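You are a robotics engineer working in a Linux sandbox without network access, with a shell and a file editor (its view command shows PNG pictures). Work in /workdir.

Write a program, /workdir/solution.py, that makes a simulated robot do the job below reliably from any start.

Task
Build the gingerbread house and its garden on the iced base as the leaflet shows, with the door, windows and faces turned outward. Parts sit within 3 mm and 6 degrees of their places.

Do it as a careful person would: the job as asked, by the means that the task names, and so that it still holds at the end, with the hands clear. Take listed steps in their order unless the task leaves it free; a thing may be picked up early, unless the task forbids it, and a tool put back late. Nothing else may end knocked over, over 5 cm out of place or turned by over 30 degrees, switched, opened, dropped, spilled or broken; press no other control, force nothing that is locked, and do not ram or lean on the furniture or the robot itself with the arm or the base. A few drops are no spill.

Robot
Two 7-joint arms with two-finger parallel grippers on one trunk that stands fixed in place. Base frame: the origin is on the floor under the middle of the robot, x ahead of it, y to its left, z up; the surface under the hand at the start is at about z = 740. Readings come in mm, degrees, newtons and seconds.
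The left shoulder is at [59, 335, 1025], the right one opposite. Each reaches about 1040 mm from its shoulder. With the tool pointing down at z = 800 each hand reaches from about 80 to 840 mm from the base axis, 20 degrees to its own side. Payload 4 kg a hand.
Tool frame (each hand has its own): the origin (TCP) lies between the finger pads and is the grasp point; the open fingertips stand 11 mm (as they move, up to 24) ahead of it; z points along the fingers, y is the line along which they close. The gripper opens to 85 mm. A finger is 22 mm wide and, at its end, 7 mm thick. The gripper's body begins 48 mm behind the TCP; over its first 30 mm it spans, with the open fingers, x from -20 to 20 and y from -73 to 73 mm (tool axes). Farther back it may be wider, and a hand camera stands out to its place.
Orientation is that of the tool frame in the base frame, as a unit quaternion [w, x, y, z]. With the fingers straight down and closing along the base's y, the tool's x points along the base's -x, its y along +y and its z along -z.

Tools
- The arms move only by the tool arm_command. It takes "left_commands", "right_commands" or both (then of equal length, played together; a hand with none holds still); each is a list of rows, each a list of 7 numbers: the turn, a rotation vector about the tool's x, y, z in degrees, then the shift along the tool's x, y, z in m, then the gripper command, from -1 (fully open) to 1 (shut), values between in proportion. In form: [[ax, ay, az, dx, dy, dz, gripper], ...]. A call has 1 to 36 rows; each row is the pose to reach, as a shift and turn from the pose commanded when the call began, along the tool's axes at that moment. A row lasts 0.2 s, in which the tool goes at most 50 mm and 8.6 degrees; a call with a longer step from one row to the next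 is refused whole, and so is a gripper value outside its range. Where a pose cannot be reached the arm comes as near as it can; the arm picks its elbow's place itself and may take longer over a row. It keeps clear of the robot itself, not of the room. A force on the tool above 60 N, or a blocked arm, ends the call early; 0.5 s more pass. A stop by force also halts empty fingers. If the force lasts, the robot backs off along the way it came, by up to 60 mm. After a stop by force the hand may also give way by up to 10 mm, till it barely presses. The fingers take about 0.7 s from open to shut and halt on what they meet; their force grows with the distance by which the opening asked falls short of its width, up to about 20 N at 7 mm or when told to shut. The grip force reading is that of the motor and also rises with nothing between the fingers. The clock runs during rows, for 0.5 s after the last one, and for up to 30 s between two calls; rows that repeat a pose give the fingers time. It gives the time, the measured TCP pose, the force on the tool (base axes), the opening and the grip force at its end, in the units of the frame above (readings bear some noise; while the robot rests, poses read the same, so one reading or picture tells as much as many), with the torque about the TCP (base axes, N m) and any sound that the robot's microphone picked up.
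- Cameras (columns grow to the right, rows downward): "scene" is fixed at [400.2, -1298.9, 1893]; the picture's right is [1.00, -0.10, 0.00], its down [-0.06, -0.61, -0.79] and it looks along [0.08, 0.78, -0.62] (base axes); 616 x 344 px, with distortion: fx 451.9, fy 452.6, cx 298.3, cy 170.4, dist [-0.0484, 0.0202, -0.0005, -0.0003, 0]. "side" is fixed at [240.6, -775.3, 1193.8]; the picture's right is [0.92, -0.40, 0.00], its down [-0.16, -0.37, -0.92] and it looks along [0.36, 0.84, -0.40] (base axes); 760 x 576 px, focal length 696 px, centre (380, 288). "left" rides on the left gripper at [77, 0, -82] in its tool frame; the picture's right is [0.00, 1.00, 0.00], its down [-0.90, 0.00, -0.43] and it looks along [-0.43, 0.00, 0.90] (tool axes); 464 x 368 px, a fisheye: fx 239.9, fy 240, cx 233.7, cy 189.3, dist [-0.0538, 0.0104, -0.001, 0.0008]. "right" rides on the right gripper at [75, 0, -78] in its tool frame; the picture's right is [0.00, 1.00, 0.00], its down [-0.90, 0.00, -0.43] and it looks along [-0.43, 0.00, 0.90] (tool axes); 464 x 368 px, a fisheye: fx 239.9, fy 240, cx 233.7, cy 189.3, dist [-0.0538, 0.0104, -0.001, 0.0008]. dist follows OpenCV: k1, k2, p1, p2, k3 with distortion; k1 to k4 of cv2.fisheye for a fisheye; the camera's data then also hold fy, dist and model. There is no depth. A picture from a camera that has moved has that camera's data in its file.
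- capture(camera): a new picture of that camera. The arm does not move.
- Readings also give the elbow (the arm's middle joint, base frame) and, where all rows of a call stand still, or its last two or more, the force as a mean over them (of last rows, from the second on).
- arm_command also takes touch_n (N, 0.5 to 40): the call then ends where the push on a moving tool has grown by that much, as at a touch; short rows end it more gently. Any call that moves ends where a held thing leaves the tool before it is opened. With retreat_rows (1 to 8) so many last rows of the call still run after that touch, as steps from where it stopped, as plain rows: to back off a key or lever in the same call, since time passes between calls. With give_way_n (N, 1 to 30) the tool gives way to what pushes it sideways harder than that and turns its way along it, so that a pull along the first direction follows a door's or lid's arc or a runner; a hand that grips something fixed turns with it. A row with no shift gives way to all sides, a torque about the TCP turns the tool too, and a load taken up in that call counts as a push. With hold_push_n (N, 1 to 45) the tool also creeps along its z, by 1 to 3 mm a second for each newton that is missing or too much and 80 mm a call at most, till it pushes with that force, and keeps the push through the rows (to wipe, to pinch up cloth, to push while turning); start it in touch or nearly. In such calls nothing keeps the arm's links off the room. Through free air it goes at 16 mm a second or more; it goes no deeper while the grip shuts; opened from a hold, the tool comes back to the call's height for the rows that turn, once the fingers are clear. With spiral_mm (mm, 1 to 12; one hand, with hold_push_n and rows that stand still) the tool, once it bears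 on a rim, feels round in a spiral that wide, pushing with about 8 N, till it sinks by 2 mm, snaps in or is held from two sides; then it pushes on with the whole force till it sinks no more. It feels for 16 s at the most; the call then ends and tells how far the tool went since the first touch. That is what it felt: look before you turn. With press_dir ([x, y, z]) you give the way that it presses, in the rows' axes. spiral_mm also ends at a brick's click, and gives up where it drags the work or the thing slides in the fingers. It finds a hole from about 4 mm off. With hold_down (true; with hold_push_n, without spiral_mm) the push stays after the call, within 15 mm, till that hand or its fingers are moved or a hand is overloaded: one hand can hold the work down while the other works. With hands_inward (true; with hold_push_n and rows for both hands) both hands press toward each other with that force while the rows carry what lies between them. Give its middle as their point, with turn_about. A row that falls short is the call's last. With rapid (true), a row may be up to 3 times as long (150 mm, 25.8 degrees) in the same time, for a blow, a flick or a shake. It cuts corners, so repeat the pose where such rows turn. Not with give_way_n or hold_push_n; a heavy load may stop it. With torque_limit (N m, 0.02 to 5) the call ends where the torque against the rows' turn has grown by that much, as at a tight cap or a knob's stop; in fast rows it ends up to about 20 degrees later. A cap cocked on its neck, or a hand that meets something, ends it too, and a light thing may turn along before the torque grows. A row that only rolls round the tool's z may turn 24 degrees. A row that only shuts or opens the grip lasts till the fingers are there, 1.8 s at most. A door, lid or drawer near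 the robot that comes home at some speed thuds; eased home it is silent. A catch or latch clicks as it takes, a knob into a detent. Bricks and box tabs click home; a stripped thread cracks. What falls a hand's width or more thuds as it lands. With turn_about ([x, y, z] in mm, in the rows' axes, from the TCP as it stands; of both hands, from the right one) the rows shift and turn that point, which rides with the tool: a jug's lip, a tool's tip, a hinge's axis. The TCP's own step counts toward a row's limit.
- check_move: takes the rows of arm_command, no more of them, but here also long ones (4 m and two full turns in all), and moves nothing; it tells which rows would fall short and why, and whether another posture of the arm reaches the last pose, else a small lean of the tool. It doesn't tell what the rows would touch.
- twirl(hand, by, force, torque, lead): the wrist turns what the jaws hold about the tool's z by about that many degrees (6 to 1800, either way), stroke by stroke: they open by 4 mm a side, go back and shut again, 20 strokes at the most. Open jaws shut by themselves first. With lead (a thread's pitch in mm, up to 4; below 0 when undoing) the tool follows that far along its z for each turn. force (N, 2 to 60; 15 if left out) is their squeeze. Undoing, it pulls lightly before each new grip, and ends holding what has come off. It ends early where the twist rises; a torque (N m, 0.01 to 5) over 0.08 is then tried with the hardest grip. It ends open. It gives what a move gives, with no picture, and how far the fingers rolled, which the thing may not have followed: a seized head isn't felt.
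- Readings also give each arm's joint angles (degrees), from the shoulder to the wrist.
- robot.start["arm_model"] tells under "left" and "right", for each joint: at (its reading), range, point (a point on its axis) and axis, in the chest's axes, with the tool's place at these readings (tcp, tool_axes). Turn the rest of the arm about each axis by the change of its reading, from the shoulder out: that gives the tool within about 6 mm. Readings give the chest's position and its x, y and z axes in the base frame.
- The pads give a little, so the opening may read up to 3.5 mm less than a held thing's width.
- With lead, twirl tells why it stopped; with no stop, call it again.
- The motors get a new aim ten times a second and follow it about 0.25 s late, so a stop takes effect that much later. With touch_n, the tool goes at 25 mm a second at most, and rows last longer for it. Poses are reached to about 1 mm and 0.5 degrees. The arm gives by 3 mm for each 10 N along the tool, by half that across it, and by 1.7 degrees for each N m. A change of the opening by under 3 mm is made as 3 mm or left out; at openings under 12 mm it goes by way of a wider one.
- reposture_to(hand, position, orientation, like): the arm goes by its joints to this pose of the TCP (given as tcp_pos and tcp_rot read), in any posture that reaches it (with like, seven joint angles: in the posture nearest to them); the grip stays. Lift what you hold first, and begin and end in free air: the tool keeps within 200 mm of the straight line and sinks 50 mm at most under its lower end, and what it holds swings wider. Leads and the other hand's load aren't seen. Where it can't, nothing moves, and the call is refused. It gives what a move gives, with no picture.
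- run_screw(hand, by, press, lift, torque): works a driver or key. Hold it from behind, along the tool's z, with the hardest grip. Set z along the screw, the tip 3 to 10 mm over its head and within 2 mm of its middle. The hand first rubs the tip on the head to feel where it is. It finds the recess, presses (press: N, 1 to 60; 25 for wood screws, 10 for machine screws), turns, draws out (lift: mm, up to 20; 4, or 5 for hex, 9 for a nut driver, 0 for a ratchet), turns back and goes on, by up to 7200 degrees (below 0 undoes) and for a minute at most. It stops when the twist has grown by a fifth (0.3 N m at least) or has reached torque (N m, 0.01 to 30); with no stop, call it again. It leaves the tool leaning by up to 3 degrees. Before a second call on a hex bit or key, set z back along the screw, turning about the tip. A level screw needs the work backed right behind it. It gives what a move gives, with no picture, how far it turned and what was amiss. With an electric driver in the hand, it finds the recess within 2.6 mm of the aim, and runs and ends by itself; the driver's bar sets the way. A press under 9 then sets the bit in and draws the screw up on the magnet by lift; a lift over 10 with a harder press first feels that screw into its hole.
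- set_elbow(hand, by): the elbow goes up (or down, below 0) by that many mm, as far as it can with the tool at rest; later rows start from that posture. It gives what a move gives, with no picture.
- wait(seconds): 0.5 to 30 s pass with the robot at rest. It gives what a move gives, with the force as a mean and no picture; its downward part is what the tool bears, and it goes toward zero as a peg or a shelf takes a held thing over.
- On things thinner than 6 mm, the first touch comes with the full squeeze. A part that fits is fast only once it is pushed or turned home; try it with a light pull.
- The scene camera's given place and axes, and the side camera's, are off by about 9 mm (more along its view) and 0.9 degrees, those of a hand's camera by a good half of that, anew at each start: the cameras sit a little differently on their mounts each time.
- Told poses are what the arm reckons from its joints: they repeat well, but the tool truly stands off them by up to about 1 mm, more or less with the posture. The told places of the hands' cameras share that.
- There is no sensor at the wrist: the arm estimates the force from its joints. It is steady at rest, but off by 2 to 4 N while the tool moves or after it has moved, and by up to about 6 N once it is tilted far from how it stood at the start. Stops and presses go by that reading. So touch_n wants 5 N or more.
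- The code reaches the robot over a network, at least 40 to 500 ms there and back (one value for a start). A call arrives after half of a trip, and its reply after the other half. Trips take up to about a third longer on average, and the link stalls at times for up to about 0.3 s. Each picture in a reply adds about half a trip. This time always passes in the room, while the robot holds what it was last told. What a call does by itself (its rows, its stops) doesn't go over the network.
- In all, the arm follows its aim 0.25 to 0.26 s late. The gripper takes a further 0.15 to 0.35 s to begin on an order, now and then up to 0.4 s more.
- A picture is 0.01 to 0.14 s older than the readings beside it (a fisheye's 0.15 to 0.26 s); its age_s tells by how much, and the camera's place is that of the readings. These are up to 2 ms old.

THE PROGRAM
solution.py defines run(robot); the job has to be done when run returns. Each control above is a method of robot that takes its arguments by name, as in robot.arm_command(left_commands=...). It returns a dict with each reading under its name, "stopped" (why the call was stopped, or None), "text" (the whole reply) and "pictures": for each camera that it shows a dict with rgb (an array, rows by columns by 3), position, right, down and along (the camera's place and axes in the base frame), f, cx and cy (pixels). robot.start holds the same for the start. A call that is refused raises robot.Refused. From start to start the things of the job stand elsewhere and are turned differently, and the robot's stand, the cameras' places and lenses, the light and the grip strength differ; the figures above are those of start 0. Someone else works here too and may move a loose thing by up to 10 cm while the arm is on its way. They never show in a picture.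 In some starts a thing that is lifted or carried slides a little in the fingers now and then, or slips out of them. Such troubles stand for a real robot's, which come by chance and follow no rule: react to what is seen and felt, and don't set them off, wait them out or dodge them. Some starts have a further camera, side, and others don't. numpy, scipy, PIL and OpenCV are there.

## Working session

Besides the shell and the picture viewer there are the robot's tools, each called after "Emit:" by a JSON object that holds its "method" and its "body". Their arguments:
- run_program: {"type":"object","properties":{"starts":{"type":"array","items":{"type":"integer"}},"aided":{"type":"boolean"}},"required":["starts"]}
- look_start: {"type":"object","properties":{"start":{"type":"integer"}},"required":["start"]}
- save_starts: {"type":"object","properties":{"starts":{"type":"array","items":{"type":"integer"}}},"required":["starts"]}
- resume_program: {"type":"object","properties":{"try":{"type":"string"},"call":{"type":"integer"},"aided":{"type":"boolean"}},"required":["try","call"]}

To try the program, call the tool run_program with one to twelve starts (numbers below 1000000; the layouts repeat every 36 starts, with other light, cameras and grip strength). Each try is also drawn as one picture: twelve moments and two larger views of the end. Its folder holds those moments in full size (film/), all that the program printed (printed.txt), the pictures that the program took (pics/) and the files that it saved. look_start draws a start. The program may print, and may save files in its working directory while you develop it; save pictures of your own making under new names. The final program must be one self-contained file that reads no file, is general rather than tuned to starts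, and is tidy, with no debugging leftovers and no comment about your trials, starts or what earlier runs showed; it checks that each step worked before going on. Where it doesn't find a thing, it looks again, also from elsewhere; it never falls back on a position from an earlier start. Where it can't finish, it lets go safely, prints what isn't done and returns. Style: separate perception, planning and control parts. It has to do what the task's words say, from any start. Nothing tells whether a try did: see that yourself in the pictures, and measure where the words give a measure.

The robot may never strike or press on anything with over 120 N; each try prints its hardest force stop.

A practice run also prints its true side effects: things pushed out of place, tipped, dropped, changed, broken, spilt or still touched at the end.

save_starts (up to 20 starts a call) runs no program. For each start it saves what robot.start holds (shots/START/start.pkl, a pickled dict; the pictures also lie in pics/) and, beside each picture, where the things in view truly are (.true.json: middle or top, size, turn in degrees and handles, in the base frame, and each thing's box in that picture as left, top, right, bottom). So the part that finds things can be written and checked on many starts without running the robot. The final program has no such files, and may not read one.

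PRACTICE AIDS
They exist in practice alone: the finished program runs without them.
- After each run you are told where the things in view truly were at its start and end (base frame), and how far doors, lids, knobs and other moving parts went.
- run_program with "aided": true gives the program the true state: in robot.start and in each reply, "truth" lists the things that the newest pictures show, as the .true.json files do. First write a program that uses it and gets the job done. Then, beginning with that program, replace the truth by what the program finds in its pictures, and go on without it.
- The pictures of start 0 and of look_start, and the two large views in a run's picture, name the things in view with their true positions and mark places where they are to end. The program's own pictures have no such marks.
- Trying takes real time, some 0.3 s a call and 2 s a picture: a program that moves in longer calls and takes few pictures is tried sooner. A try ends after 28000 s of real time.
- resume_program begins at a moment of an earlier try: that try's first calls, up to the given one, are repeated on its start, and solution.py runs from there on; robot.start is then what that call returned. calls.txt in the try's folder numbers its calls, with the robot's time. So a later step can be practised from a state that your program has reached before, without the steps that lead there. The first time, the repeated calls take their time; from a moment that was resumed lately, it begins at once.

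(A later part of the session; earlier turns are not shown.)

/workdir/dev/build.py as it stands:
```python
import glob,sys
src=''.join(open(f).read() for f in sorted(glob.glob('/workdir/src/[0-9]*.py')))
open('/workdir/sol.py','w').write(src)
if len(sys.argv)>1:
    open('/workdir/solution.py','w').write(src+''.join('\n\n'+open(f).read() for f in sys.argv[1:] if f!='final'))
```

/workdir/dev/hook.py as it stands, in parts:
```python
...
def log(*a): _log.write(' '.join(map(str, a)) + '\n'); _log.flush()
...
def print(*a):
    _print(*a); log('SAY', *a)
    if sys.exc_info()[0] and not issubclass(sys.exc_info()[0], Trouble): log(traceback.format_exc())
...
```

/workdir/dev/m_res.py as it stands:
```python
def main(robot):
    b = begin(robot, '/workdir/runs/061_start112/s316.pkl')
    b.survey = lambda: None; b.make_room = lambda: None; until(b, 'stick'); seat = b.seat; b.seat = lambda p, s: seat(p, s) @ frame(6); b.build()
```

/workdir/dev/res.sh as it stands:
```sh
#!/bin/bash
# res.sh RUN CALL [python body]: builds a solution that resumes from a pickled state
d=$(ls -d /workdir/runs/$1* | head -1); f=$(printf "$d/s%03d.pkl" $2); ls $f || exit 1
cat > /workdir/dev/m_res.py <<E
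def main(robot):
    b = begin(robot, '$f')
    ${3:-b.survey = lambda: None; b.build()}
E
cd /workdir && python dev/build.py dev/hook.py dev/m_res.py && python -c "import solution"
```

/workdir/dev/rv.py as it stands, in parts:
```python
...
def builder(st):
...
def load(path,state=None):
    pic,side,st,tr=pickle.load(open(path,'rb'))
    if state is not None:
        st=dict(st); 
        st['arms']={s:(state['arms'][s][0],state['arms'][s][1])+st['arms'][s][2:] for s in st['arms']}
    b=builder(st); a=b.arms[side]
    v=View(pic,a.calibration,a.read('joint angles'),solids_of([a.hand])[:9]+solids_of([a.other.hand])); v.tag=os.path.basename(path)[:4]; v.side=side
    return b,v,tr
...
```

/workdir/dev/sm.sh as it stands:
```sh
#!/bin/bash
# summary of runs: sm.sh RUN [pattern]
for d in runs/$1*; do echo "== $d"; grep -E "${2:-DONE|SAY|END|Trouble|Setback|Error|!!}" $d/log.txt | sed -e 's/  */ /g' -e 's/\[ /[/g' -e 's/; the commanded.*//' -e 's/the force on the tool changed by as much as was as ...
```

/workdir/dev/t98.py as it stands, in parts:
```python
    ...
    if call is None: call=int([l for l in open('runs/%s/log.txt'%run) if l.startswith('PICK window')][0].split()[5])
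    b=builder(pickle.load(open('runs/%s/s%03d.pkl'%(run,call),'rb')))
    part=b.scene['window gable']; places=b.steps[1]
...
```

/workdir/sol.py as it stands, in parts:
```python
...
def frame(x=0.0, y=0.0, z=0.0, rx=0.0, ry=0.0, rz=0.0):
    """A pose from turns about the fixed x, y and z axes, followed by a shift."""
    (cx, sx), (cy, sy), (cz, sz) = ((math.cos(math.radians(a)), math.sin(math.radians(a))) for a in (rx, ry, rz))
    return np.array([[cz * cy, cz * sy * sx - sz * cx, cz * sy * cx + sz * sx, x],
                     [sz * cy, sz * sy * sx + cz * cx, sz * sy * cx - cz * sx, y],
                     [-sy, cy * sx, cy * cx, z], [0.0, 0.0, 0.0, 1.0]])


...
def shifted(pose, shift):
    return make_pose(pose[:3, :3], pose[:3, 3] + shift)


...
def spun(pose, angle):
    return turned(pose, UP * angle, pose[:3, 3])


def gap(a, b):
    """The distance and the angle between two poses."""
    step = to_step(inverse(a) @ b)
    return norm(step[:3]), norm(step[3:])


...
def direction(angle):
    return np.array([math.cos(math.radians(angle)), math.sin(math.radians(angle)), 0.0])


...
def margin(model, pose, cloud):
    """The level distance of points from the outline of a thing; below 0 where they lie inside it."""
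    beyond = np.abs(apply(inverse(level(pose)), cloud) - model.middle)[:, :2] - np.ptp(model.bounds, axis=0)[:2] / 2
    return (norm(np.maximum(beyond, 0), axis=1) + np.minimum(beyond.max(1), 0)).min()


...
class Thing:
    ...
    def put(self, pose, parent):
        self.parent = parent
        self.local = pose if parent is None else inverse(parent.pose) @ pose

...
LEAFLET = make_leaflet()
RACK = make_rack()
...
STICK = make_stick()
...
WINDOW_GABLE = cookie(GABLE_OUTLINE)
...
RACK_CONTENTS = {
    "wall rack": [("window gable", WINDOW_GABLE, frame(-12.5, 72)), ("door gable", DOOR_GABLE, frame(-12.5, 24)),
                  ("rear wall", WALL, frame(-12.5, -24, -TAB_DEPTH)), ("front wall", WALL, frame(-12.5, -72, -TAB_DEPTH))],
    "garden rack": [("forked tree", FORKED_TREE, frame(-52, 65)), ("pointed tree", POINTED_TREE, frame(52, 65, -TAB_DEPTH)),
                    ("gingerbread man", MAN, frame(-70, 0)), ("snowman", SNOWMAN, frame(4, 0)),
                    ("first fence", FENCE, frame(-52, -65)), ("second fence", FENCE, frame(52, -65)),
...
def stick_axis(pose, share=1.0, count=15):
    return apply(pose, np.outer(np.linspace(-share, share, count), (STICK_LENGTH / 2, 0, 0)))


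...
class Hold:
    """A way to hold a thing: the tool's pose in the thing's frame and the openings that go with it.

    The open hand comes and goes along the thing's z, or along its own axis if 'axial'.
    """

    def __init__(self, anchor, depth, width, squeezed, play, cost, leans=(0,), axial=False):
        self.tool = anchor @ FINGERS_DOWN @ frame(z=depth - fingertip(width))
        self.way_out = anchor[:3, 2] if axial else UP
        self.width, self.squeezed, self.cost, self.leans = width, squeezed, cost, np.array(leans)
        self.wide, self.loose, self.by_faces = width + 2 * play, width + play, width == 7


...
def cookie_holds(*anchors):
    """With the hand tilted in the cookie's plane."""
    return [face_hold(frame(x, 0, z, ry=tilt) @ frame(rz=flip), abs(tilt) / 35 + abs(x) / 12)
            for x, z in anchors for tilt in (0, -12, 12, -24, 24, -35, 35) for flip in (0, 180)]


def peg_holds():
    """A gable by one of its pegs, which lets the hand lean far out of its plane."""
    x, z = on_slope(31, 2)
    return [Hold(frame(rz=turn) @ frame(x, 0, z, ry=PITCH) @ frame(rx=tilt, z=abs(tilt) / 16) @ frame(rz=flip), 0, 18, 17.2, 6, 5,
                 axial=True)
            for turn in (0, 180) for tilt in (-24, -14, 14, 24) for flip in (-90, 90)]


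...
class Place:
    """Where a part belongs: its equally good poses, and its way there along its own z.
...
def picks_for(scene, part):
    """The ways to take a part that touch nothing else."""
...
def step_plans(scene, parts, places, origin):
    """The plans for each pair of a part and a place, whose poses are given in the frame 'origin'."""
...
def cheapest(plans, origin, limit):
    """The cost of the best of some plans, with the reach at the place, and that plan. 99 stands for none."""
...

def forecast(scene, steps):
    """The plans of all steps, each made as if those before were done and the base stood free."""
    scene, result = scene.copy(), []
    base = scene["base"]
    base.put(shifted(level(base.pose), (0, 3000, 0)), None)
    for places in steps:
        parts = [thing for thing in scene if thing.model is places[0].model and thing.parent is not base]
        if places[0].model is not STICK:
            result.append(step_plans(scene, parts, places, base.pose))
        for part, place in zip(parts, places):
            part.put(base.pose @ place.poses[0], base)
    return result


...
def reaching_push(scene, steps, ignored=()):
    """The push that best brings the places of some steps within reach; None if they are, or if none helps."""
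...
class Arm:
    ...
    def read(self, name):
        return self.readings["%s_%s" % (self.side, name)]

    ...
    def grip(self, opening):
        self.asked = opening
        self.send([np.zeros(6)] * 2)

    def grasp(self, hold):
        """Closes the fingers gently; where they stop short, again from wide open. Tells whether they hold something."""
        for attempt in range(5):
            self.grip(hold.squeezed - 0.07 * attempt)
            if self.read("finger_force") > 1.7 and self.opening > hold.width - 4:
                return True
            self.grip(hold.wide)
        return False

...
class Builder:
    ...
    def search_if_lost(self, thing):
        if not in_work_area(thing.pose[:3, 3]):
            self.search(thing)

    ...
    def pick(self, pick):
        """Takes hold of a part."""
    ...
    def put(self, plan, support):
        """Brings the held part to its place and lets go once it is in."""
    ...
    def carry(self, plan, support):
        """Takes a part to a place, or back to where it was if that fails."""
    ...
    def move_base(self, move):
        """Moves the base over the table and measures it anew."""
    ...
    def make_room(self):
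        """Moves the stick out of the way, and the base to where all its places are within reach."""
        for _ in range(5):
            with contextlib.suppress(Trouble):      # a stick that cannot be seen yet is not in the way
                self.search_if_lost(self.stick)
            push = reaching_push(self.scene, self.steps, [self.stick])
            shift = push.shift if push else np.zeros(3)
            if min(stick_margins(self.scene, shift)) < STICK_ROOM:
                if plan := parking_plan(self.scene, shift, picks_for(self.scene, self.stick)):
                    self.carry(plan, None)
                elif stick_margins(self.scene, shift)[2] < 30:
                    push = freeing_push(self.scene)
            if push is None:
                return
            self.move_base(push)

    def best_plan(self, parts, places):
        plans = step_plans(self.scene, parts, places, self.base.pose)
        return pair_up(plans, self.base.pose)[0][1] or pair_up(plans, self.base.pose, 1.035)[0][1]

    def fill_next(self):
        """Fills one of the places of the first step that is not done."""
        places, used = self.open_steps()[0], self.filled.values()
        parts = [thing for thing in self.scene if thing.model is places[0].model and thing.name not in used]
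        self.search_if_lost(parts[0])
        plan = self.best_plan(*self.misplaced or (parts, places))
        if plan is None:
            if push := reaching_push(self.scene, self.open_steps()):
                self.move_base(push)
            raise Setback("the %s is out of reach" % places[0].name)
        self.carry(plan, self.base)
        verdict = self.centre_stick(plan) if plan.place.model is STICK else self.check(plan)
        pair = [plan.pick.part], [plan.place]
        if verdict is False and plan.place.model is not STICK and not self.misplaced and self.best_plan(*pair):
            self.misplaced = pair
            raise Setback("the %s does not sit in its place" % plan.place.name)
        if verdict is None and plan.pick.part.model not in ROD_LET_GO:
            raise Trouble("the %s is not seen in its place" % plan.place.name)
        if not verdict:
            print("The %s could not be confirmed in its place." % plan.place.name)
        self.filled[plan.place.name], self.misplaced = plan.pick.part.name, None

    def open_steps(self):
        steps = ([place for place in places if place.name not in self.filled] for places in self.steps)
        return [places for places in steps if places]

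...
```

```bash
cd /workdir; cat > dev/ed37.py <<'E'
from dev.ed import *
sub(4,'''    The open hand comes and goes along the thing's z, or along its own axis if 'axial'.
    """

    def __init__(self, anchor, depth, width, squeezed, play, cost, leans=(0,), axial=False):''',
'''    The open hand comes and goes along the thing's z, or along its own axis if 'axial'. Where the grip is
    less than 'firm' (N), the fingers close again and farther by 'more' (mm).
    """

    def __init__(self, anchor, depth, width, squeezed, play, cost, leans=(0,), axial=False, firm=1.7, more=0.07):''')
sub(4,'''        self.width, self.squeezed, self.cost, self.leans = width, squeezed, cost, np.array(leans)
''','''        self.width, self.squeezed, self.firm, self.more = width, squeezed, firm, more
        self.cost, self.leans = cost, np.array(leans)
''')
sub(4,'''@ frame(rz=flip), 0, 18, 17.2, 6, 5,
                 axial=True)''','''@ frame(rz=flip),
                 0, 18, 17.0, 6, 12, axial=True, firm=3.0, more=0.25)''')
sub(5,'''        for attempt in range(5):
            self.grip(hold.squeezed - 0.07 * attempt)
            if self.read("finger_force") > 1.7 and''','''        if hold.by_faces:       # a cookie is first stood upright between the pads, so that it is not squeezed askew
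            self.grip(hold.width + 1.3)
            self.grip(hold.wide)
        for attempt in range(5):
            self.grip(hold.squeezed - hold.more * attempt)
            if self.read("finger_force") > hold.firm and''')
sub(4,'''def forecast(scene, steps):''','''def relay_plan(scene, part):
    """The plan that moves the rear gable up into the slot that the other has left, if it is too far off to be taken by its faces."""
    place = Place("nearer slot", WINDOW_GABLE, [RACK_CONTENTS["wall rack"][1][2]])
    if part.model is not WINDOW_GABLE or part.parent.model is not RACK or gap(part.local, place.poses[0])[0] < 20:
        return None
    plans = step_plans(scene, [part], [place], part.parent.pose)[part, place]
    return None if any(plan.pick.hold.by_faces for plan in plans) else cheapest(plans, part.parent.pose, 1.0)[1]


def forecast(scene, steps):''')
sub(4,'''        if places[0].model is not STICK:
            result.append''','''        if relay := relay_plan(scene, parts[0]):
            parts[0].local = relay.goal
        if places[0].model is not STICK:
            result.append''')
sub(6,'''        self.search_if_lost(parts[0])
        plan = self.best_plan(*self.misplaced or (parts, places))
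        if plan is None:
            if push := reaching_push(self.scene, self.open_steps()):
                self.move_base(push)
''','''        self.search_if_lost(parts[0])
        if relay := relay_plan(self.scene, parts[0]):
            self.carry(relay, parts[0].parent)
        plan = self.best_plan(*self.misplaced or (parts, places))
        if plan is None:
            if parts[0] is self.stick:
                self.make_room()
            elif push := reaching_push(self.scene, self.open_steps()):
                self.move_base(push)
''')
sub(6,'reaching_push(self.scene, self.steps, [self.stick])','reaching_push(self.scene, self.open_steps(), [self.stick])')
E
python -m dev.ed37; python dev/build.py; grep -n "PICK pepp" runs/06[13]*/log.txt | awk -F'[:/ ]' '{print $2, $9}' | tr '\n' ' '; cat dev/tp.py | head -20
```

```text
061_start108 call 061_start108 call 061_start108 call 061_start108 call 061_start108 call 061_start112 call 061_start112 call 061_start123 call 061_start123 call 061_start126 call 061_start126 call 061_start127 call 061_start127 call 061_start127 call 061_start127 call 061_start127 call 061_start128 call 061_start128 call 063_start108 call 063_start108 call 063_start120 call 063_start120 call 063_start125 call 063_start125 call 063_start130 call 063_start130 call 063_start130 call 063_start131 call 063_start131 call 063_start132 call 063_start132 call 063_start133 call 063_start133 call 063_start134 call 063_start134 call 063_start134 call 063_start134 call 063_start134 call 063_start135 call import sol, pickle, time, json
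from sol import *
from dev.show import grid, sv, up
from dev.truth import truth, named
np.set_printoptions(precision=2,suppress=True,linewidth=170)
def toolpose(rep,h):
    q=rep[h+'_tcp_rot']; return make_pose(Rotation.from_quat([*q[1:],q[0]]).as_matrix(),rep[h+'_tcp_pos'])
def cals(st): return {h:Calibration(st['arm_model'][h],frame(*st['chest position'])) for h in ('left','right')}
def mkview(pic,rep,h,C): return View(pic,C[h],rep[h+'_joint angles'],solids_of([Thing('h',hand_model(round(rep[h+'_gripper_width'])),toolpose(rep,h))])[:9])
PAL={BROWN:(150,80,20),TAN:(230,200,100),GREY:(120,120,120),WHITE:(255,255,255),RED:(255,0,0),GREEN:(0,200,0),DARK:(0,0,60)}
def labim(v):
    o=np.zeros(v.rgb.shape,np.uint8)
    for k,c in PAL.items(): o[v.labels==k]=c
    return o
def draw(v,scene,things,S=2,radius=2,im=None):
    im=up(v.rgb.astype(np.uint8),S) if im is None else im
    f=sum((t.model.features.moved(t.pose) for t in things),Features())
    f=v.visible(f,list(dict.fromkeys(list(scene)+list(things))))
    if len(f):
        ok,off,_=v.match(f,radius); uv=(v.project(f.vectors[:,0])+.5)*S-.5
```

```bash
cd /workdir; cat > dev/t99.py <<'E'
"""random displacements of the stick before its step"""
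from dev.rv import *
import sys,collections
rng=np.random.default_rng(0); tot=collections.Counter()
for d in sorted(glob.glob('runs/06[13]*')):
    L=open(d+'/log.txt').read()
    if 'DONE forked' not in L: continue
    l=[l for l in L[L.index('DONE forked'):].split('\n') if l.startswith('PICK pepp')]
    if not l: continue
    st=pickle.load(open(d+'/s%03d.pkl'%int(l[0].split()[5]),'rb')); b=builder(st); p0=b.stick.pose; out=[]
    things=[t for t in b.scene if t.parent is None and t is not b.stick]
    k=0
    while k<12:
        p=shifted(spun(p0,rng.uniform(-8,8)),direction(rng.uniform(0,360))*rng.uniform(50,100))
        m={t.name:margin(t.model,t.pose,stick_axis(p)) for t in things if t.model is not LEAFLET}
        if min(m.values())<10 or stick_axis(p)[:,0].min()<240: continue
        k+=1; b.stick.put(p,None)
        if b.best_plan([b.stick],b.open_steps()[0]): r='ok'
        elif picks_for(b.scene,b.stick): r='repark'
        else: n=min(m,key=m.get); r=n.split()[-1]; out.append('%s %.0f'%(r,m[n]))
        tot[r]+=1
    print(d[5:],p0[:2,3].round(),out,flush=True)
print(tot)
E
python -m dev.t99
```

```text
061_start108 [740.  -1.] ['rack 102', 'rack 13', 'rack 33']
061_start112 [491. 238.] ['base 10']
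061_start123 [ 365. -320.] []
061_start126 [390.   0.] []
061_start127 [ 590. -200.] []
061_start128 [690.  -0.] []
063_start108 [690.  40.] ['base 16']
063_start120 [640. -40.] []
063_start125 [489. 241.] []
063_start130 [390. 159.] ['base 21']
063_start131 [391.  80.] []
063_start132 [ 490. -280.] ['rack 11']
063_start133 [ 541. -199.] []
063_start134 [ 491. -279.] []
Counter({'ok': 161, 'rack': 4, 'base': 3})
```

```bash
cd /workdir; dev/res.sh 063_start130 220 "until(b, 'fence'); [persist(b.fill_next, 6) for _ in range(2)]"
```

```text
/workdir/runs/063_start130/s220.pkl
```

Emit:
{"method": "resume_program", "body": {"try": "runs/063_start130", "call": 220, "aided": true}}

```text
start 130: the program ran to its end; ended at 726 s after 68 calls; force stops 0; side effects: none; picture: runs/069_start130/film.png
truly, at the start (base frame, mm): iced gingerbread base middle [482.0, -42.0, 748.0], turned -179.0 degrees; gingerbread wall middle [620.0, 299.0, 783.0], turned -91.0 degrees; gingerbread wall middle [668.0, 299.0, 783.0], turned -91.0 degrees; gingerbread door gable middle [716.0, 298.0, 813.0], turned -91.0 degrees; gingerbread window gable middle [763.0, 297.0, 813.0], turned -91.0 degrees; gingerbread fence middle [633.0, -284.0, 770.0], turned -85.0 degrees; gingerbread fence middle [642.0, -387.0, 770.0], turned -85.0 degrees; gingerbread man middle [696.0, -260.0, 787.0], turned -85.0 degrees; snowman cookie middle [703.0, -335.0, 781.0], turned -85.0 degrees; forked tree cookie middle [763.0, -273.0, 790.0], turned -85.0 degrees; pointed tree cookie middle [772.0, -376.0, 794.0], turned -85.0 degrees; gingerbread roof middle [471.0, 322.0, 753.0], turned -42.0 degrees; candy cane middle [690.0, -416.0, 784.0], turned -85.0 degrees; gingerbread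 roof middle [490.0, -308.0, 753.0], turned 76.0 degrees; candy cane middle [730.0, -412.0, 784.0], turned -85.0 degrees; peppermint stick middle [514.0, 123.0, 745.0], turned -54.0 degrees
truly, at the end (base frame, mm): iced gingerbread base middle [477.0, -85.0, 748.0], turned -178.0 degrees; gingerbread wall middle [459.0, -120.0, 793.0], turned -88.0 degrees; gingerbread wall middle [559.0, -117.0, 793.0], turned 92.0 degrees; gingerbread door gable middle [507.0, -69.0, 811.0], turned -178.0 degrees; gingerbread window gable middle [510.0, -168.0, 811.0], turned 2.0 degrees; gingerbread fence middle [367.0, 4.0, 768.0], turned -178.0 degrees; gingerbread fence middle [642.0, -387.0, 770.0], turned -85.0 degrees; gingerbread man middle [435.0, -14.0, 785.0], turned -178.0 degrees; snowman cookie middle [371.0, -53.0, 779.0], turned -179.0 degrees; forked tree cookie middle [373.0, -137.0, 788.0], turned -178.0 degrees; pointed tree cookie middle [772.0, -376.0, 794.0], turned -85.0 degrees; gingerbread roof middle [558.0, -117.0, 854.0], turned 2.0 degrees; candy cane middle [690.0, -417.0, 783.0], turned -85.0 degrees; gingerbread roof middle [459.0, -120.0, 854.0], turned -178.0 degrees; candy cane middle [730.0, -413.0, 783.0], turned -85.0 degrees; peppermint stick middle [509.0, -119.0, 884.0], turned 2.0 degrees
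Setback: the peppermint stick was not in its place.
Setback: the peppermint stick is out of reach.
```

```bash
cd /workdir; dev/res.sh 063_start135 93 "persist(b.fill_next, 6)"
```

```text
/workdir/runs/063_start135/s093.pkl
```

Emit:
{"method": "resume_program", "body": {"try": "runs/063_start135", "call": 93, "aided": true}}

```text
start 135: the program ran to its end; ended at 349 s after 41 calls; force stops 0; side effects: none; picture: runs/070_start135/film.png
truly, at the start (base frame, mm): iced gingerbread base middle [575.0, 85.0, 748.0], turned -166.0 degrees; gingerbread wall middle [675.0, 392.0, 783.0], turned -90.0 degrees; gingerbread wall middle [723.0, 392.0, 783.0], turned -90.0 degrees; gingerbread door gable middle [771.0, 392.0, 813.0], turned -90.0 degrees; gingerbread window gable middle [819.0, 392.0, 813.0], turned -90.0 degrees; gingerbread fence middle [618.0, -228.0, 770.0], turned -61.0 degrees; gingerbread fence middle [668.0, -319.0, 770.0], turned -61.0 degrees; gingerbread man middle [666.0, -181.0, 787.0], turned -61.0 degrees; snowman cookie middle [702.0, -247.0, 781.0], turned -61.0 degrees; forked tree cookie middle [732.0, -165.0, 790.0], turned -61.0 degrees; pointed tree cookie middle [782.0, -257.0, 794.0], turned -61.0 degrees; gingerbread roof middle [557.0, 478.0, 753.0], turned -159.0 degrees; candy cane middle [723.0, -326.0, 784.0], turned -61.0 degrees; gingerbread roof middle [471.0, -182.0, 753.0], turned -7.0 degrees; candy cane middle [758.0, -307.0, 784.0], turned -61.0 degrees; peppermint stick middle [597.0, 156.0, 761.0], turned -66.0 degrees
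truly, at the end (base frame, mm): iced gingerbread base middle [545.0, 73.0, 748.0], turned -166.0 degrees; gingerbread wall middle [675.0, 392.0, 783.0], turned -90.0 degrees; gingerbread wall middle [723.0, 392.0, 783.0], turned -90.0 degrees; gingerbread door gable middle [571.0, 95.0, 811.0], turned -166.0 degrees; gingerbread window gable middle [596.0, -1.0, 811.0], turned 14.0 degrees; gingerbread fence middle [618.0, -228.0, 770.0], turned -61.0 degrees; gingerbread fence middle [668.0, -319.0, 770.0], turned -61.0 degrees; gingerbread man middle [666.0, -181.0, 787.0], turned -61.0 degrees; snowman cookie middle [702.0, -247.0, 781.0], turned -61.0 degrees; forked tree cookie middle [732.0, -165.0, 790.0], turned -61.0 degrees; pointed tree cookie middle [782.0, -257.0, 794.0], turned -61.0 degrees; gingerbread roof middle [557.0, 478.0, 753.0], turned -159.0 degrees; candy cane middle [723.0, -326.0, 784.0], turned -61.0 degrees; gingerbread roof middle [471.0, -182.0, 753.0], turned -7.0 degrees; candy cane middle [758.0, -307.0, 784.0], turned -61.0 degrees; peppermint stick middle [342.0, -201.0, 745.0], turned -180.0 degrees
```

```bash
cd /workdir; W=150 dev/sm.sh 069 "PICK|PUSH|DONE|SAY|grip|!!|Error"; W=150 dev/sm.sh 070 "PICK|PUT|PUSH|DONE|SAY|grip|!!|Error|measured|slid"
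```

```text
== runs/069_start130
PICK peppermint stick right call 220 cost 1.6 lean 0 hold [-0. 0. 21. 0. -0. 0.] cpu 2
SAY Setback: the peppermint stick was not in its place.
PUSH call 225 ({'right': array([497., 85., 762., -0., -0., -89.])}, array([-6., -48., 0.]))
PICK peppermint stick right call 238 cost 1.6 lean 0 hold [0. -0. 21. 0. -0. 180.] cpu 26
 grip 244 right 7.2 9.7 5.2
 grip 251 right 17 17.2 0.1
SAY Setback: the peppermint stick is out of reach.
PICK peppermint stick right call 252 cost 1.5 lean 0 hold [-0. 0. 21. 0. -0. 0.] cpu 31
 grip 258 right 7.2 9.7 7.3
 grip 265 right 17 16.8 0.0
 DONE peppermint stick True est [0. -0.2 -0. 0. -0. 0.3] true nt stick [0. 0.91 1.21] dyaw 0.2 tilt 41
PICK first fence right call 268 cost 0.0 lean 0 hold [-0. 0. 36.38 0. -0. 0. ] cpu 61
 grip 273 right 8.3 8.5 0.1
 grip 274 right 23 23.2 0.1
 grip 275 right 6.4 6.9 1.0
 grip 276 right 23 22.8 0.1
 grip 277 right 6.33 6.9 2.8
 grip 285 right 15 14.7 0.0
 DONE right fence True est [0.1 0.8 -0.5 1.4 -0.1 0.2] true ad fence [-0.75 -0.29 0.52] dyaw 0.3 tilt 0
== runs/070_start135
PICK window gable left call 93 cost 12.0 lean 0 hold [40.24 -9.87 121.33 -13.07 49.78 -93.02] cpu 2
 grip 98 left 17.0 18.0 5.1
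PUT nearer slot call 100
 measured True window gable true ow gable [-0.33 -1.02 -0.17] dyaw 0.0 tilt 1
 measured True window gable true ow gable [-0.99 -0.93 0.19] dyaw -0.1 tilt 0
 grip 106 left 24 23.6 0.0
PICK window gable left call 107 cost 1.5 lean 3 hold [0. -0. 115.38 0. -0. 180. ] cpu 3
 grip 112 left 23 22.8 0.0
 grip 113 left 8.3 7.6 0.1
 grip 114 left 23 23.6 0.1
 grip 115 left 6.4 7.2 0.1
 grip 116 left 23 23.2 0.1
 grip 117 left 6.33 7.2 0.9
 grip 118 left 23 22.8 0.1
 grip 119 left 6.260000000000001 7.2 1.5
 grip 120 left 23 22.8 0.1
 grip 121 left 6.19 7.2 1.5
 grip 122 left 23 22.8 0.1
 grip 123 left 6.12 7.2 1.8
PUT window gable call 125
 slid [1.5 0. 0. ] true ow gable [2.55 -0.14 1.32] dyaw -0.3 tilt 0
 slid [0. 0. 0.] true ow gable [1.8 0.22 1.14] dyaw -0.3 tilt 1
 grip 131 left 15 14.8 0.1
 measured True window gable true ow gable [1.09 0.95 0.81] dyaw -0.8 tilt 0
 DONE window gable True est [0.6 0. -0.6 0.3 -0.4 0.6] true ow gable [1.24 0.73 0.2 ] dyaw -0.2 tilt 0
```

```bash
cd /workdir && wc -l src/*.py && cat src/6_job.py
```

```text
   280 src/1_geometry.py
   178 src/2_kit.py
   589 src/3_perception.py
   605 src/4_planning.py
   164 src/5_control.py
   428 src/6_job.py
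  2244 total
# =====================================================================================
# The job
# =====================================================================================

NOWHERE = frame(x=-5000)
NUDGES = [(0, 0), (0, 0), (1.8, 0), (-1.8, 0), (0, 1.4), (0, -1.4)]
CALIBRATION_VIEWS = [(160, 130), (70, 65), (130, 0), (70, -65), (110, -130)]
LOOKOUTS = [(500, 210), (680, 100), (420, 400), (680, 380), (380, 60), (810, 280)]


def persist(action, tries):
    """Does an action, and again after each setback."""
    for _ in range(tries):
        try:
            return action()
        except Setback as setback:
            reason = str(setback)
            print("Setback: %s." % reason)
    raise Trouble(reason)


class Builder:
    def __init__(self, robot):
        readings = dict(robot.start)
        self.arms = {side: Arm(robot, side, readings) for side in SHOULDERS}
        self.arms["left"].other, self.arms["right"].other = self.arms["right"], self.arms["left"]
        self.scene, self.steps, self.filled = Scene(), leaflet_steps(), {}
        self.origin = None, None    # where the part in the hand came from
        self.misplaced = None       # a part and its place, while it is being set again
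        self.base = self.scene.add(Thing("base", BASE, NOWHERE))
        for name, contents in RACK_CONTENTS.items():
            rack = self.scene.add(Thing(name, RACK, NOWHERE))
            for entry in contents:
                self.scene.add(Thing(*entry, rack))
        for name, model in (("first roof", ROOF), ("second roof", ROOF), ("leaflet", LEAFLET)):
            self.scene.add(Thing(name, model, NOWHERE))
        self.stick = self.scene.add(Thing("peppermint stick", STICK, NOWHERE))

    # ---- Looking

    def use(self, side):
        """Gives one arm, with the other out of its way."""
        arm = self.arms[side]
        self.park(arm.other)
        if arm.read("joint angles")[1] < 0 and not arm.load:
            self.park(arm)
        return arm

    def park(self, arm):
        spot = np.array([440.0, 620.0 * arm.sign, 1070.0])
        if norm(arm.pose[:3, 3] - spot) > 30:
            arm.travel(tool_pose(arm.side, spot, -UP, np.clip(arm.twist, -140, 140)), self.scene)
        if not arm.load:
            arm.reset_posture()

    def look_at(self, side, target, distance, twist_angle=None, tilt=(0.0, 0.0, 0.0)):
        arm = self.use(side)
        twist_angle = np.clip(arm.twist, -140, 140) if twist_angle is None else twist_angle
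        arm.travel(gaze(side, target, distance, twist_angle, tilt), self.scene, None if arm.load else 85.0)
        return arm.look()

    def look_around(self, near):
        """Pictures of the whole table, one by one, beginning near a point."""
        spots = [np.array([x, y * sign, TABLE_Z]) for x, y in LOOKOUTS for sign in (1, -1)]
        for spot in sorted(spots, key=lambda spot: norm(spot - near)):
            yield self.look_at("left" if spot[1] > 0 else "right", spot, 260, 0.0 if spot[0] > 750 else None)

    def search(self, thing):
        """Finds a thing that lies on the table."""
        if thing is not self.stick and thing.model not in FOOTPRINTS:
            raise Trouble("the %s has fallen over" % thing.name)
        for view in self.look_around(thing.pose[:3, 3]):
            if self.spot_stick([view]) if thing is self.stick else locate(self.scene, [view], thing):
                return
        raise Trouble("the %s was not found" % thing.name)

    def search_if_lost(self, thing):
        if not in_work_area(thing.pose[:3, 3]):
            self.search(thing)

    def spot_stick(self, views):
        pose = (find_trapped_stick if lies_on_stick(self.base) else find_stick)(self.scene, views)
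        if pose is not None:
            same_way = pose[:3, 0] @ self.stick.pose[:3, 0] > 0
            self.stick.put(pose if same_way else along_line(pose[:3, 3], -pose[:3, 0]), None)
        return pose is not None

    def raise_hands(self):
        for arm in sorted(self.arms.values(), key=lambda arm: arm.sign * arm.pose[1, 3]):
            arm.travel(tool_pose(arm.side, np.array([500.0, 210.0 * arm.sign, 1160.0]), -UP, 145.0 * arm.sign), self.scene)

    def survey(self):
        """Finds all things from high above, then works out the errors of arms and cameras at the base."""
        self.raise_hands()
        overviews = [arm.look() for arm in self.arms.values()]
        things = [thing for thing in self.scene if thing.model in FOOTPRINTS]
        for thing in [thing for thing in things if not locate(self.scene, overviews, thing)]:
            self.search(thing)
        views = [self.look_at(side, self.base.pose[:3, 3], distance, angle * self.arms[side].sign, 0.25 * direction(90 + 144 * k))
                 for side in ("right", "left") for k, (distance, angle) in enumerate(CALIBRATION_VIEWS)]
        before = [(arm.calibration, arm.calibration.values) for arm in self.arms.values()]
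        calibrate(views + overviews, self.scene, False)
        if min(calibrate(views + overviews, self.scene, not lies_on_stick(self.base))[:len(views)]) < 0.5:
            for calibration, values in before:
                calibration.values = values
            raise Setback("the base could not be measured")
        for thing in things[1:]:
            locate(self.scene, overviews, thing)
            thing.put(on_table(thing.model, thing.pose), None)
        self.stick.put(NOWHERE, None)
        self.spot_stick(views + overviews)

    def anchor_base(self):
        """Measures the base anew after it has moved."""
        self.search(self.base)
        side = min(self.arms, key=lambda side: self.arms[side].load is not None)
        views = [self.look_at(side, self.base.pose[:3, 3], 190, angle) for angle in (-70, 70)]
        if not confirm(self.scene, views, self.base):
            raise Setback("the base does not keep still")

    def sight(self, view, part):
        """Refits a part that is to be picked up. Tells whether it was seen."""
        if part is self.stick:
            return self.spot_stick([view])
        support = part.parent or part
        if support is not self.base and not confirm(self.scene, [view], support):
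            return False
        if part.parent:
            sigma = IN_HOLE if part.model is CANE else IN_SLOT if support is self.base else IN_RACK
            fit = self.scene.fit([view], part, sigma, (12, 6, 3, 2))
            part.correct(fit.change)
            return fit.score > 0.3
        return True

    # ---- Handling

    def pick(self, pick):
        """Takes hold of a part."""
        arm, part, hold = self.use(pick.side), pick.part, pick.hold
        tip = np.array([0.0, 0.0, fingertip(hold.wide)])

        def above(rise):
            tool = pick.tool(pick.lean, rise)
            return within_reach(arm.side, tool, apply(tool, tip))

        expected = part.pose
        arm.travel(above(55), self.scene, pick.opening(pick.lean))
        if not self.sight(arm.look(), part):
            self.search(part.parent or part)
            raise Setback("the %s was not in its place" % part.name)
        if max(gap(expected, part.pose)) > 12:
            raise Setback("the %s has moved" % part.name)
        if pick.opening(pick.lean) > arm.asked + 3:
            arm.grip(pick.opening(pick.lean))
        arm.follow([above(40)], 15)
        if arm.follow([above(rise) for rise in (25, 15, 0)], 3.5, touch_n=TOUCH):
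            arm.follow([above(rise) for rise in (15, 25, 55)], 10)
            raise Setback("the hand touched something at the %s" % part.name)
        if arm.asked > hold.wide + 3:
            arm.grip(hold.wide)
        if not arm.grasp(hold):
            arm.follow([above(rise) for rise in (15, 25, 55)], 10)
            raise Setback("the hand missed the %s" % part.name)
        error = to_step(inverse(arm.pose) @ pick.tool(pick.lean)) * (1, 0, 1, 0, 1, 0)
        self.origin = part.parent, part.local
        part.parent, part.local, arm.load = arm, from_step(error) @ inverse(hold.tool), part

    def seat(self, plan, support):
        """Where the held part is let go."""
        return (support.pose if support else np.eye(4)) @ plan.goal @ plan.place.release

    def watch(self, plan, support):
        """Measures the held part and what it goes into, with the hand's own camera. False if the base is not there."""
        arm, part = self.arms[plan.pick.side], plan.pick.part
        view = arm.look()
        if support is self.base and not register(self.scene, view):
            return False
        if plan.pick.hold.by_faces:
            part.correct(self.scene.fit([view], part, SIDEWAYS, (6, 3, 2), arm.pose @ frame(z=12)).change)
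            measure_edge_on(self.scene, view, part, arm.pose, SLIPS)
        else:
            measure_in_hand(self.scene, view, part, arm.pose)
        if part.model is CANE and support is self.base:
            measure_stem(self.scene, view, part)
        return True

    def line_up(self, plan, support):
        """Holds the part over its place and measures both, again if they were far from where they were thought to be."""
        arm, part = self.arms[plan.pick.side], plan.pick.part
        for _ in range(4):
            hover = self.seat(plan, support) @ plan.hover
            if max(gap(part.pose, hover)) > 12:
                self.use(arm.side).travel(hover @ inverse(part.local), self.scene)
            else:
                arm.follow([hover @ inverse(part.local)], 5)
            if not self.watch(plan, support):
                self.anchor_base()
            elif gap(part.pose, self.seat(plan, support) @ plan.hover)[0] < 4:
                return

    def went_in(self, plan, goal):
        """Tells whether the held part is well into its place. One that missed has slid up between the fingers."""
        arm, part, seen = self.arms[plan.pick.side], plan.pick.part, True
        if plan.pick.hold.by_faces:
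            measure_edge_on(self.scene, arm.look(), part, arm.pose, RISES)
        elif part.model is not STICK:
            seen = measure_rise(self.scene, arm.look(), part)
        return (inverse(goal) @ part.pose)[2, 3] < (0.6 if seen else 0.25) * min(plan.place.depth, TAB_DEPTH)

    def put(self, plan, support):
        """Brings the held part to its place and lets go once it is in."""
        arm, part, place = self.arms[plan.pick.side], plan.pick.part, plan.place
        for nudge in NUDGES:
            self.line_up(plan, support)
            goal, held = self.seat(plan, support) @ frame(*nudge), part.local
            arm.follow([goal @ plan.over(place.depth + rise) @ inverse(held) for rise in (HOVER, 3)], 5)
            way = [(goal @ plan.over(rise) - part.pose)[:3, 3] for rise in (place.entry + 1, 0)]
            arm.shift(way, 2.5, touch_n=TOUCH)
            stop = (inverse(goal) @ part.pose)[2, 3]
            if self.went_in(plan, goal):
                return self.let_go(plan.pick, support)
            part.local = held @ frame(z=np.clip(max(place.entry, TAB_DEPTH) + 2 - stop, 0, (inverse(held) @ part.local)[2, 3]))
            arm.shift([goal[:3, 2] * (place.depth + HOVER - (inverse(goal) @ part.pose)[2, 3])], 5)
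        raise Setback("the %s does not go in" % part.name)

    def let_go(self, pick, support):
        arm = self.arms[pick.side]
        away = arm.unload(support).pose[:3, :3] @ pick.hold.way_out
        arm.grip(pick.hold.loose)
        back = shifted(arm.pose, away * 50)
        arm.follow([shifted(arm.pose, away * 25), within_reach(arm.side, back, back[:3, 3])], 10)

    def spin(self, cane, angle):
        """Turns a cane in its hole."""
        pick, support = spinning_pick(self.scene, cane, angle), cane.parent
        if pick is None:
            raise Setback("the %s cannot be turned" % cane.name)
        self.pick(pick)
        self.arms[pick.side].follow([spun(cane.pose, part) @ inverse(cane.local) for part in np.linspace(0, angle, 13)[1:]], 5)
        self.let_go(pick, support)

    def carry(self, plan, support):
        """Takes a part to a place, or back to where it was if that fails."""
        arm, part = self.arms[plan.pick.side], plan.pick.part
        try:
            if plan.pick.spin:
                self.spin(part, plan.pick.spin)
                plan.pick.spin = 0
            self.pick(plan.pick)
            arm.carry_off(self.seat(plan, support) @ plan.hover @ inverse(part.local), self.scene)
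            self.put(plan, support)
        except Dropped:
            self.search(part)
            raise
        except Trouble:
            origin, local = self.origin
            with contextlib.suppress(Trouble):
                if arm.load:
                    self.put(Plan(plan.pick, Place("old place", part.model, [local]), local), origin)
            if arm.load:
                self.set_down(arm)
                raise Trouble("the %s had to be laid aside" % part.name) from None
            raise

    def set_down(self, arm):
        """Lowers a part that can go nowhere onto a free spot of the table, or else onto what lies under it."""
        def drop():
            return UP * (TABLE_Z - apply(arm.load.pose, arm.load.model.cloud)[:, 2].min())

        with contextlib.suppress(Trouble):
            across = (parking_places(self.scene, np.zeros(3))[0].poses[0] - arm.load.pose)[:3, 3] * (1, 1, 0)
            arm.travel(shifted(arm.pose, across + drop() + UP * 25), self.scene)
        with contextlib.suppress(Trouble):
            if arm.load:
                arm.shift([drop()], 3.5, touch_n=TOUCH)
                arm.unload(None)
            arm.grip(arm.opening + 12)
            arm.shift([UP * 40], 8)

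    def sightings(self, plan):
        """Looks at a part that was let go from up to three sides, one by one. Gives its pose on the base each time it is seen."""
        arm, part, before = self.use(plan.pick.side), plan.pick.part, self.base.pose
        part.put(before @ plan.goal, self.base)
        for pose in itertools.islice(viewpoints(self.scene, arm.side, arm.twist, part), 3):
            arm.travel(pose, self.scene, 85.0)
            view = arm.look()
            seen = register(self.scene, view) and measure(self.scene, view, part, ROD_LET_GO.get(part.model, LET_GO))
            found, part.local = part.local, plan.goal
            if max(gap(before, self.base.pose)) < 3:      # so small a change is the arm's error rather than the base's
                self.base.put(before, None)
            if seen:
                yield found

    def check(self, plan, looks=3):
        """Tells whether a part that was let go sits in its place; None if it cannot be seen."""
        errors = []
        for pose in itertools.islice(self.sightings(plan), looks):
            if plan.place.accepts(plan.goal, pose):
                return True
            errors.append(to_step(inverse(plan.goal) @ pose))
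        if not errors:
            return None
        plan.pick.part.local = plan.goal @ from_step(np.median(errors, axis=0))
        return False

    def centre_stick(self, plan):
        """Checks the stick on the ridge, and pushes it true by an end where need be."""
        for _ in range(2):
            if (verdict := self.check(plan, 1)) is not False:
                break
            side, start, shift = end_push(self.stick, self.base.pose @ plan.goal)
            arm, back = self.use(side), -4 * unit(shift)
            with contextlib.suppress(Setback):
                arm.travel(shifted(start, UP * 25), self.scene, 0.0)
                arm.follow([start, shifted(start, shift)], 3.5, touch_n=TOUCH)
                arm.shift([back, back + UP * 25], 6)
        else:
            verdict = self.check(plan)
        if verdict is None and any(self.spot_stick([view]) for view in self.look_around(self.base.pose[:3, 3])):
            raise Setback("the stick has fallen off the ridge")
        return verdict

    def move_base(self, move):
        """Moves the base over the table and measures it anew."""
        if move is None:
            raise Trouble("the base cannot be moved")
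        hands, before = [(self.arms[side], tool) for side, tool in move.tools.items()], self.base.pose
        arm, line = self.use(hands[0][0].side), unit(move.shift)
        if len(hands) == 2:
            self.park(arm)
        for hand, tool in hands:
            above = shifted(tool, UP * 40)
            hand.travel(within_reach(hand.side, above, above[:3, 3]), self.scene, 85.0)
        if register(self.scene, arm.look()) and max(gap(before, self.base.pose)) < 3:
            if not any(hand.follow([shifted(tool, UP * 20), tool], 4, touch_n=TOUCH) for hand, tool in hands):
                if len(hands) == 2:
                    arm.heave(move.shift)
                else:
                    arm.shift([move.shift + line * Move.GAP], 5, touch_n=2 * TOUCH)
                self.base.put(shifted(before, line * ((arm.pose - hands[0][1])[:3, 3] @ line - Move.GAP)), None)
            for hand, tool in hands:
                back = 6 * unit((tool - before)[:3, 3] * (1, 1, 0)) * (len(hands) == 1)
                hand.shift([back, back + UP * 25], 6)
        persist(self.anchor_base if self.filled else self.survey, 3)

    # ---- The steps

    def level_base(self):
        """Gets the stick from under the base, if it lies there."""
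        poses = []
        for _ in range(12):
            if not lies_on_stick(self.base):
                return
            poses.append(self.base.pose)
            self.move_base(move := baring_move(self.scene, poses))
            if len(move.tools) == 1:
                poses.clear()
        raise Trouble("the stick cannot be got from under the base")

    def make_room(self):
        """Moves the stick out of the way, and the base to where all its places are within reach."""
        for _ in range(5):
            with contextlib.suppress(Trouble):      # a stick that cannot be seen yet is not in the way
                self.search_if_lost(self.stick)
            push = reaching_push(self.scene, self.open_steps(), [self.stick])
            shift = push.shift if push else np.zeros(3)
            if min(stick_margins(self.scene, shift)) < STICK_ROOM:
                if plan := parking_plan(self.scene, shift, picks_for(self.scene, self.stick)):
                    self.carry(plan, None)
                elif stick_margins(self.scene, shift)[2] < 30:
                    push = freeing_push(self.scene)
            if push is None:
                return
            self.move_base(push)

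    def best_plan(self, parts, places):
        plans = step_plans(self.scene, parts, places, self.base.pose)
        return pair_up(plans, self.base.pose)[0][1] or pair_up(plans, self.base.pose, 1.035)[0][1]

    def fill_next(self):
        """Fills one of the places of the first step that is not done."""
        places, used = self.open_steps()[0], self.filled.values()
        parts = [thing for thing in self.scene if thing.model is places[0].model and thing.name not in used]
        self.search_if_lost(parts[0])
        if relay := relay_plan(self.scene, parts[0]):
            self.carry(relay, parts[0].parent)
        plan = self.best_plan(*self.misplaced or (parts, places))
        if plan is None:
            if parts[0] is self.stick:
                self.make_room()
            elif push := reaching_push(self.scene, self.open_steps()):
                self.move_base(push)
            raise Setback("the %s is out of reach" % places[0].name)
        self.carry(plan, self.base)
        verdict = self.centre_stick(plan) if plan.place.model is STICK else self.check(plan)
        pair = [plan.pick.part], [plan.place]
        if verdict is False and plan.place.model is not STICK and not self.misplaced and self.best_plan(*pair):
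            self.misplaced = pair
            raise Setback("the %s does not sit in its place" % plan.place.name)
        if verdict is None and plan.pick.part.model not in ROD_LET_GO:
            raise Trouble("the %s is not seen in its place" % plan.place.name)
        if not verdict:
            print("The %s could not be confirmed in its place." % plan.place.name)
        self.filled[plan.place.name], self.misplaced = plan.pick.part.name, None

    def open_steps(self):
        steps = ([place for place in places if place.name not in self.filled] for places in self.steps)
        return [places for places in steps if places]

    def build(self):
        try:
            persist(self.survey, 3)
            persist(self.level_base, 6)
            persist(self.make_room, 5)
            while self.open_steps():
                persist(self.fill_next, 6)
        except Exception as trouble:    # whatever stops the job, the hands end empty and clear
            missing = [place.name for places in self.open_steps() for place in places]
            print("Stopped: %s. Not done: %s." % (trouble, ", ".join(missing)))
            for arm in self.arms.values():
                if arm.load:
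                    self.set_down(arm)
        with contextlib.suppress(Trouble):
            self.raise_hands()


def run(robot):
    Builder(robot).build()
```

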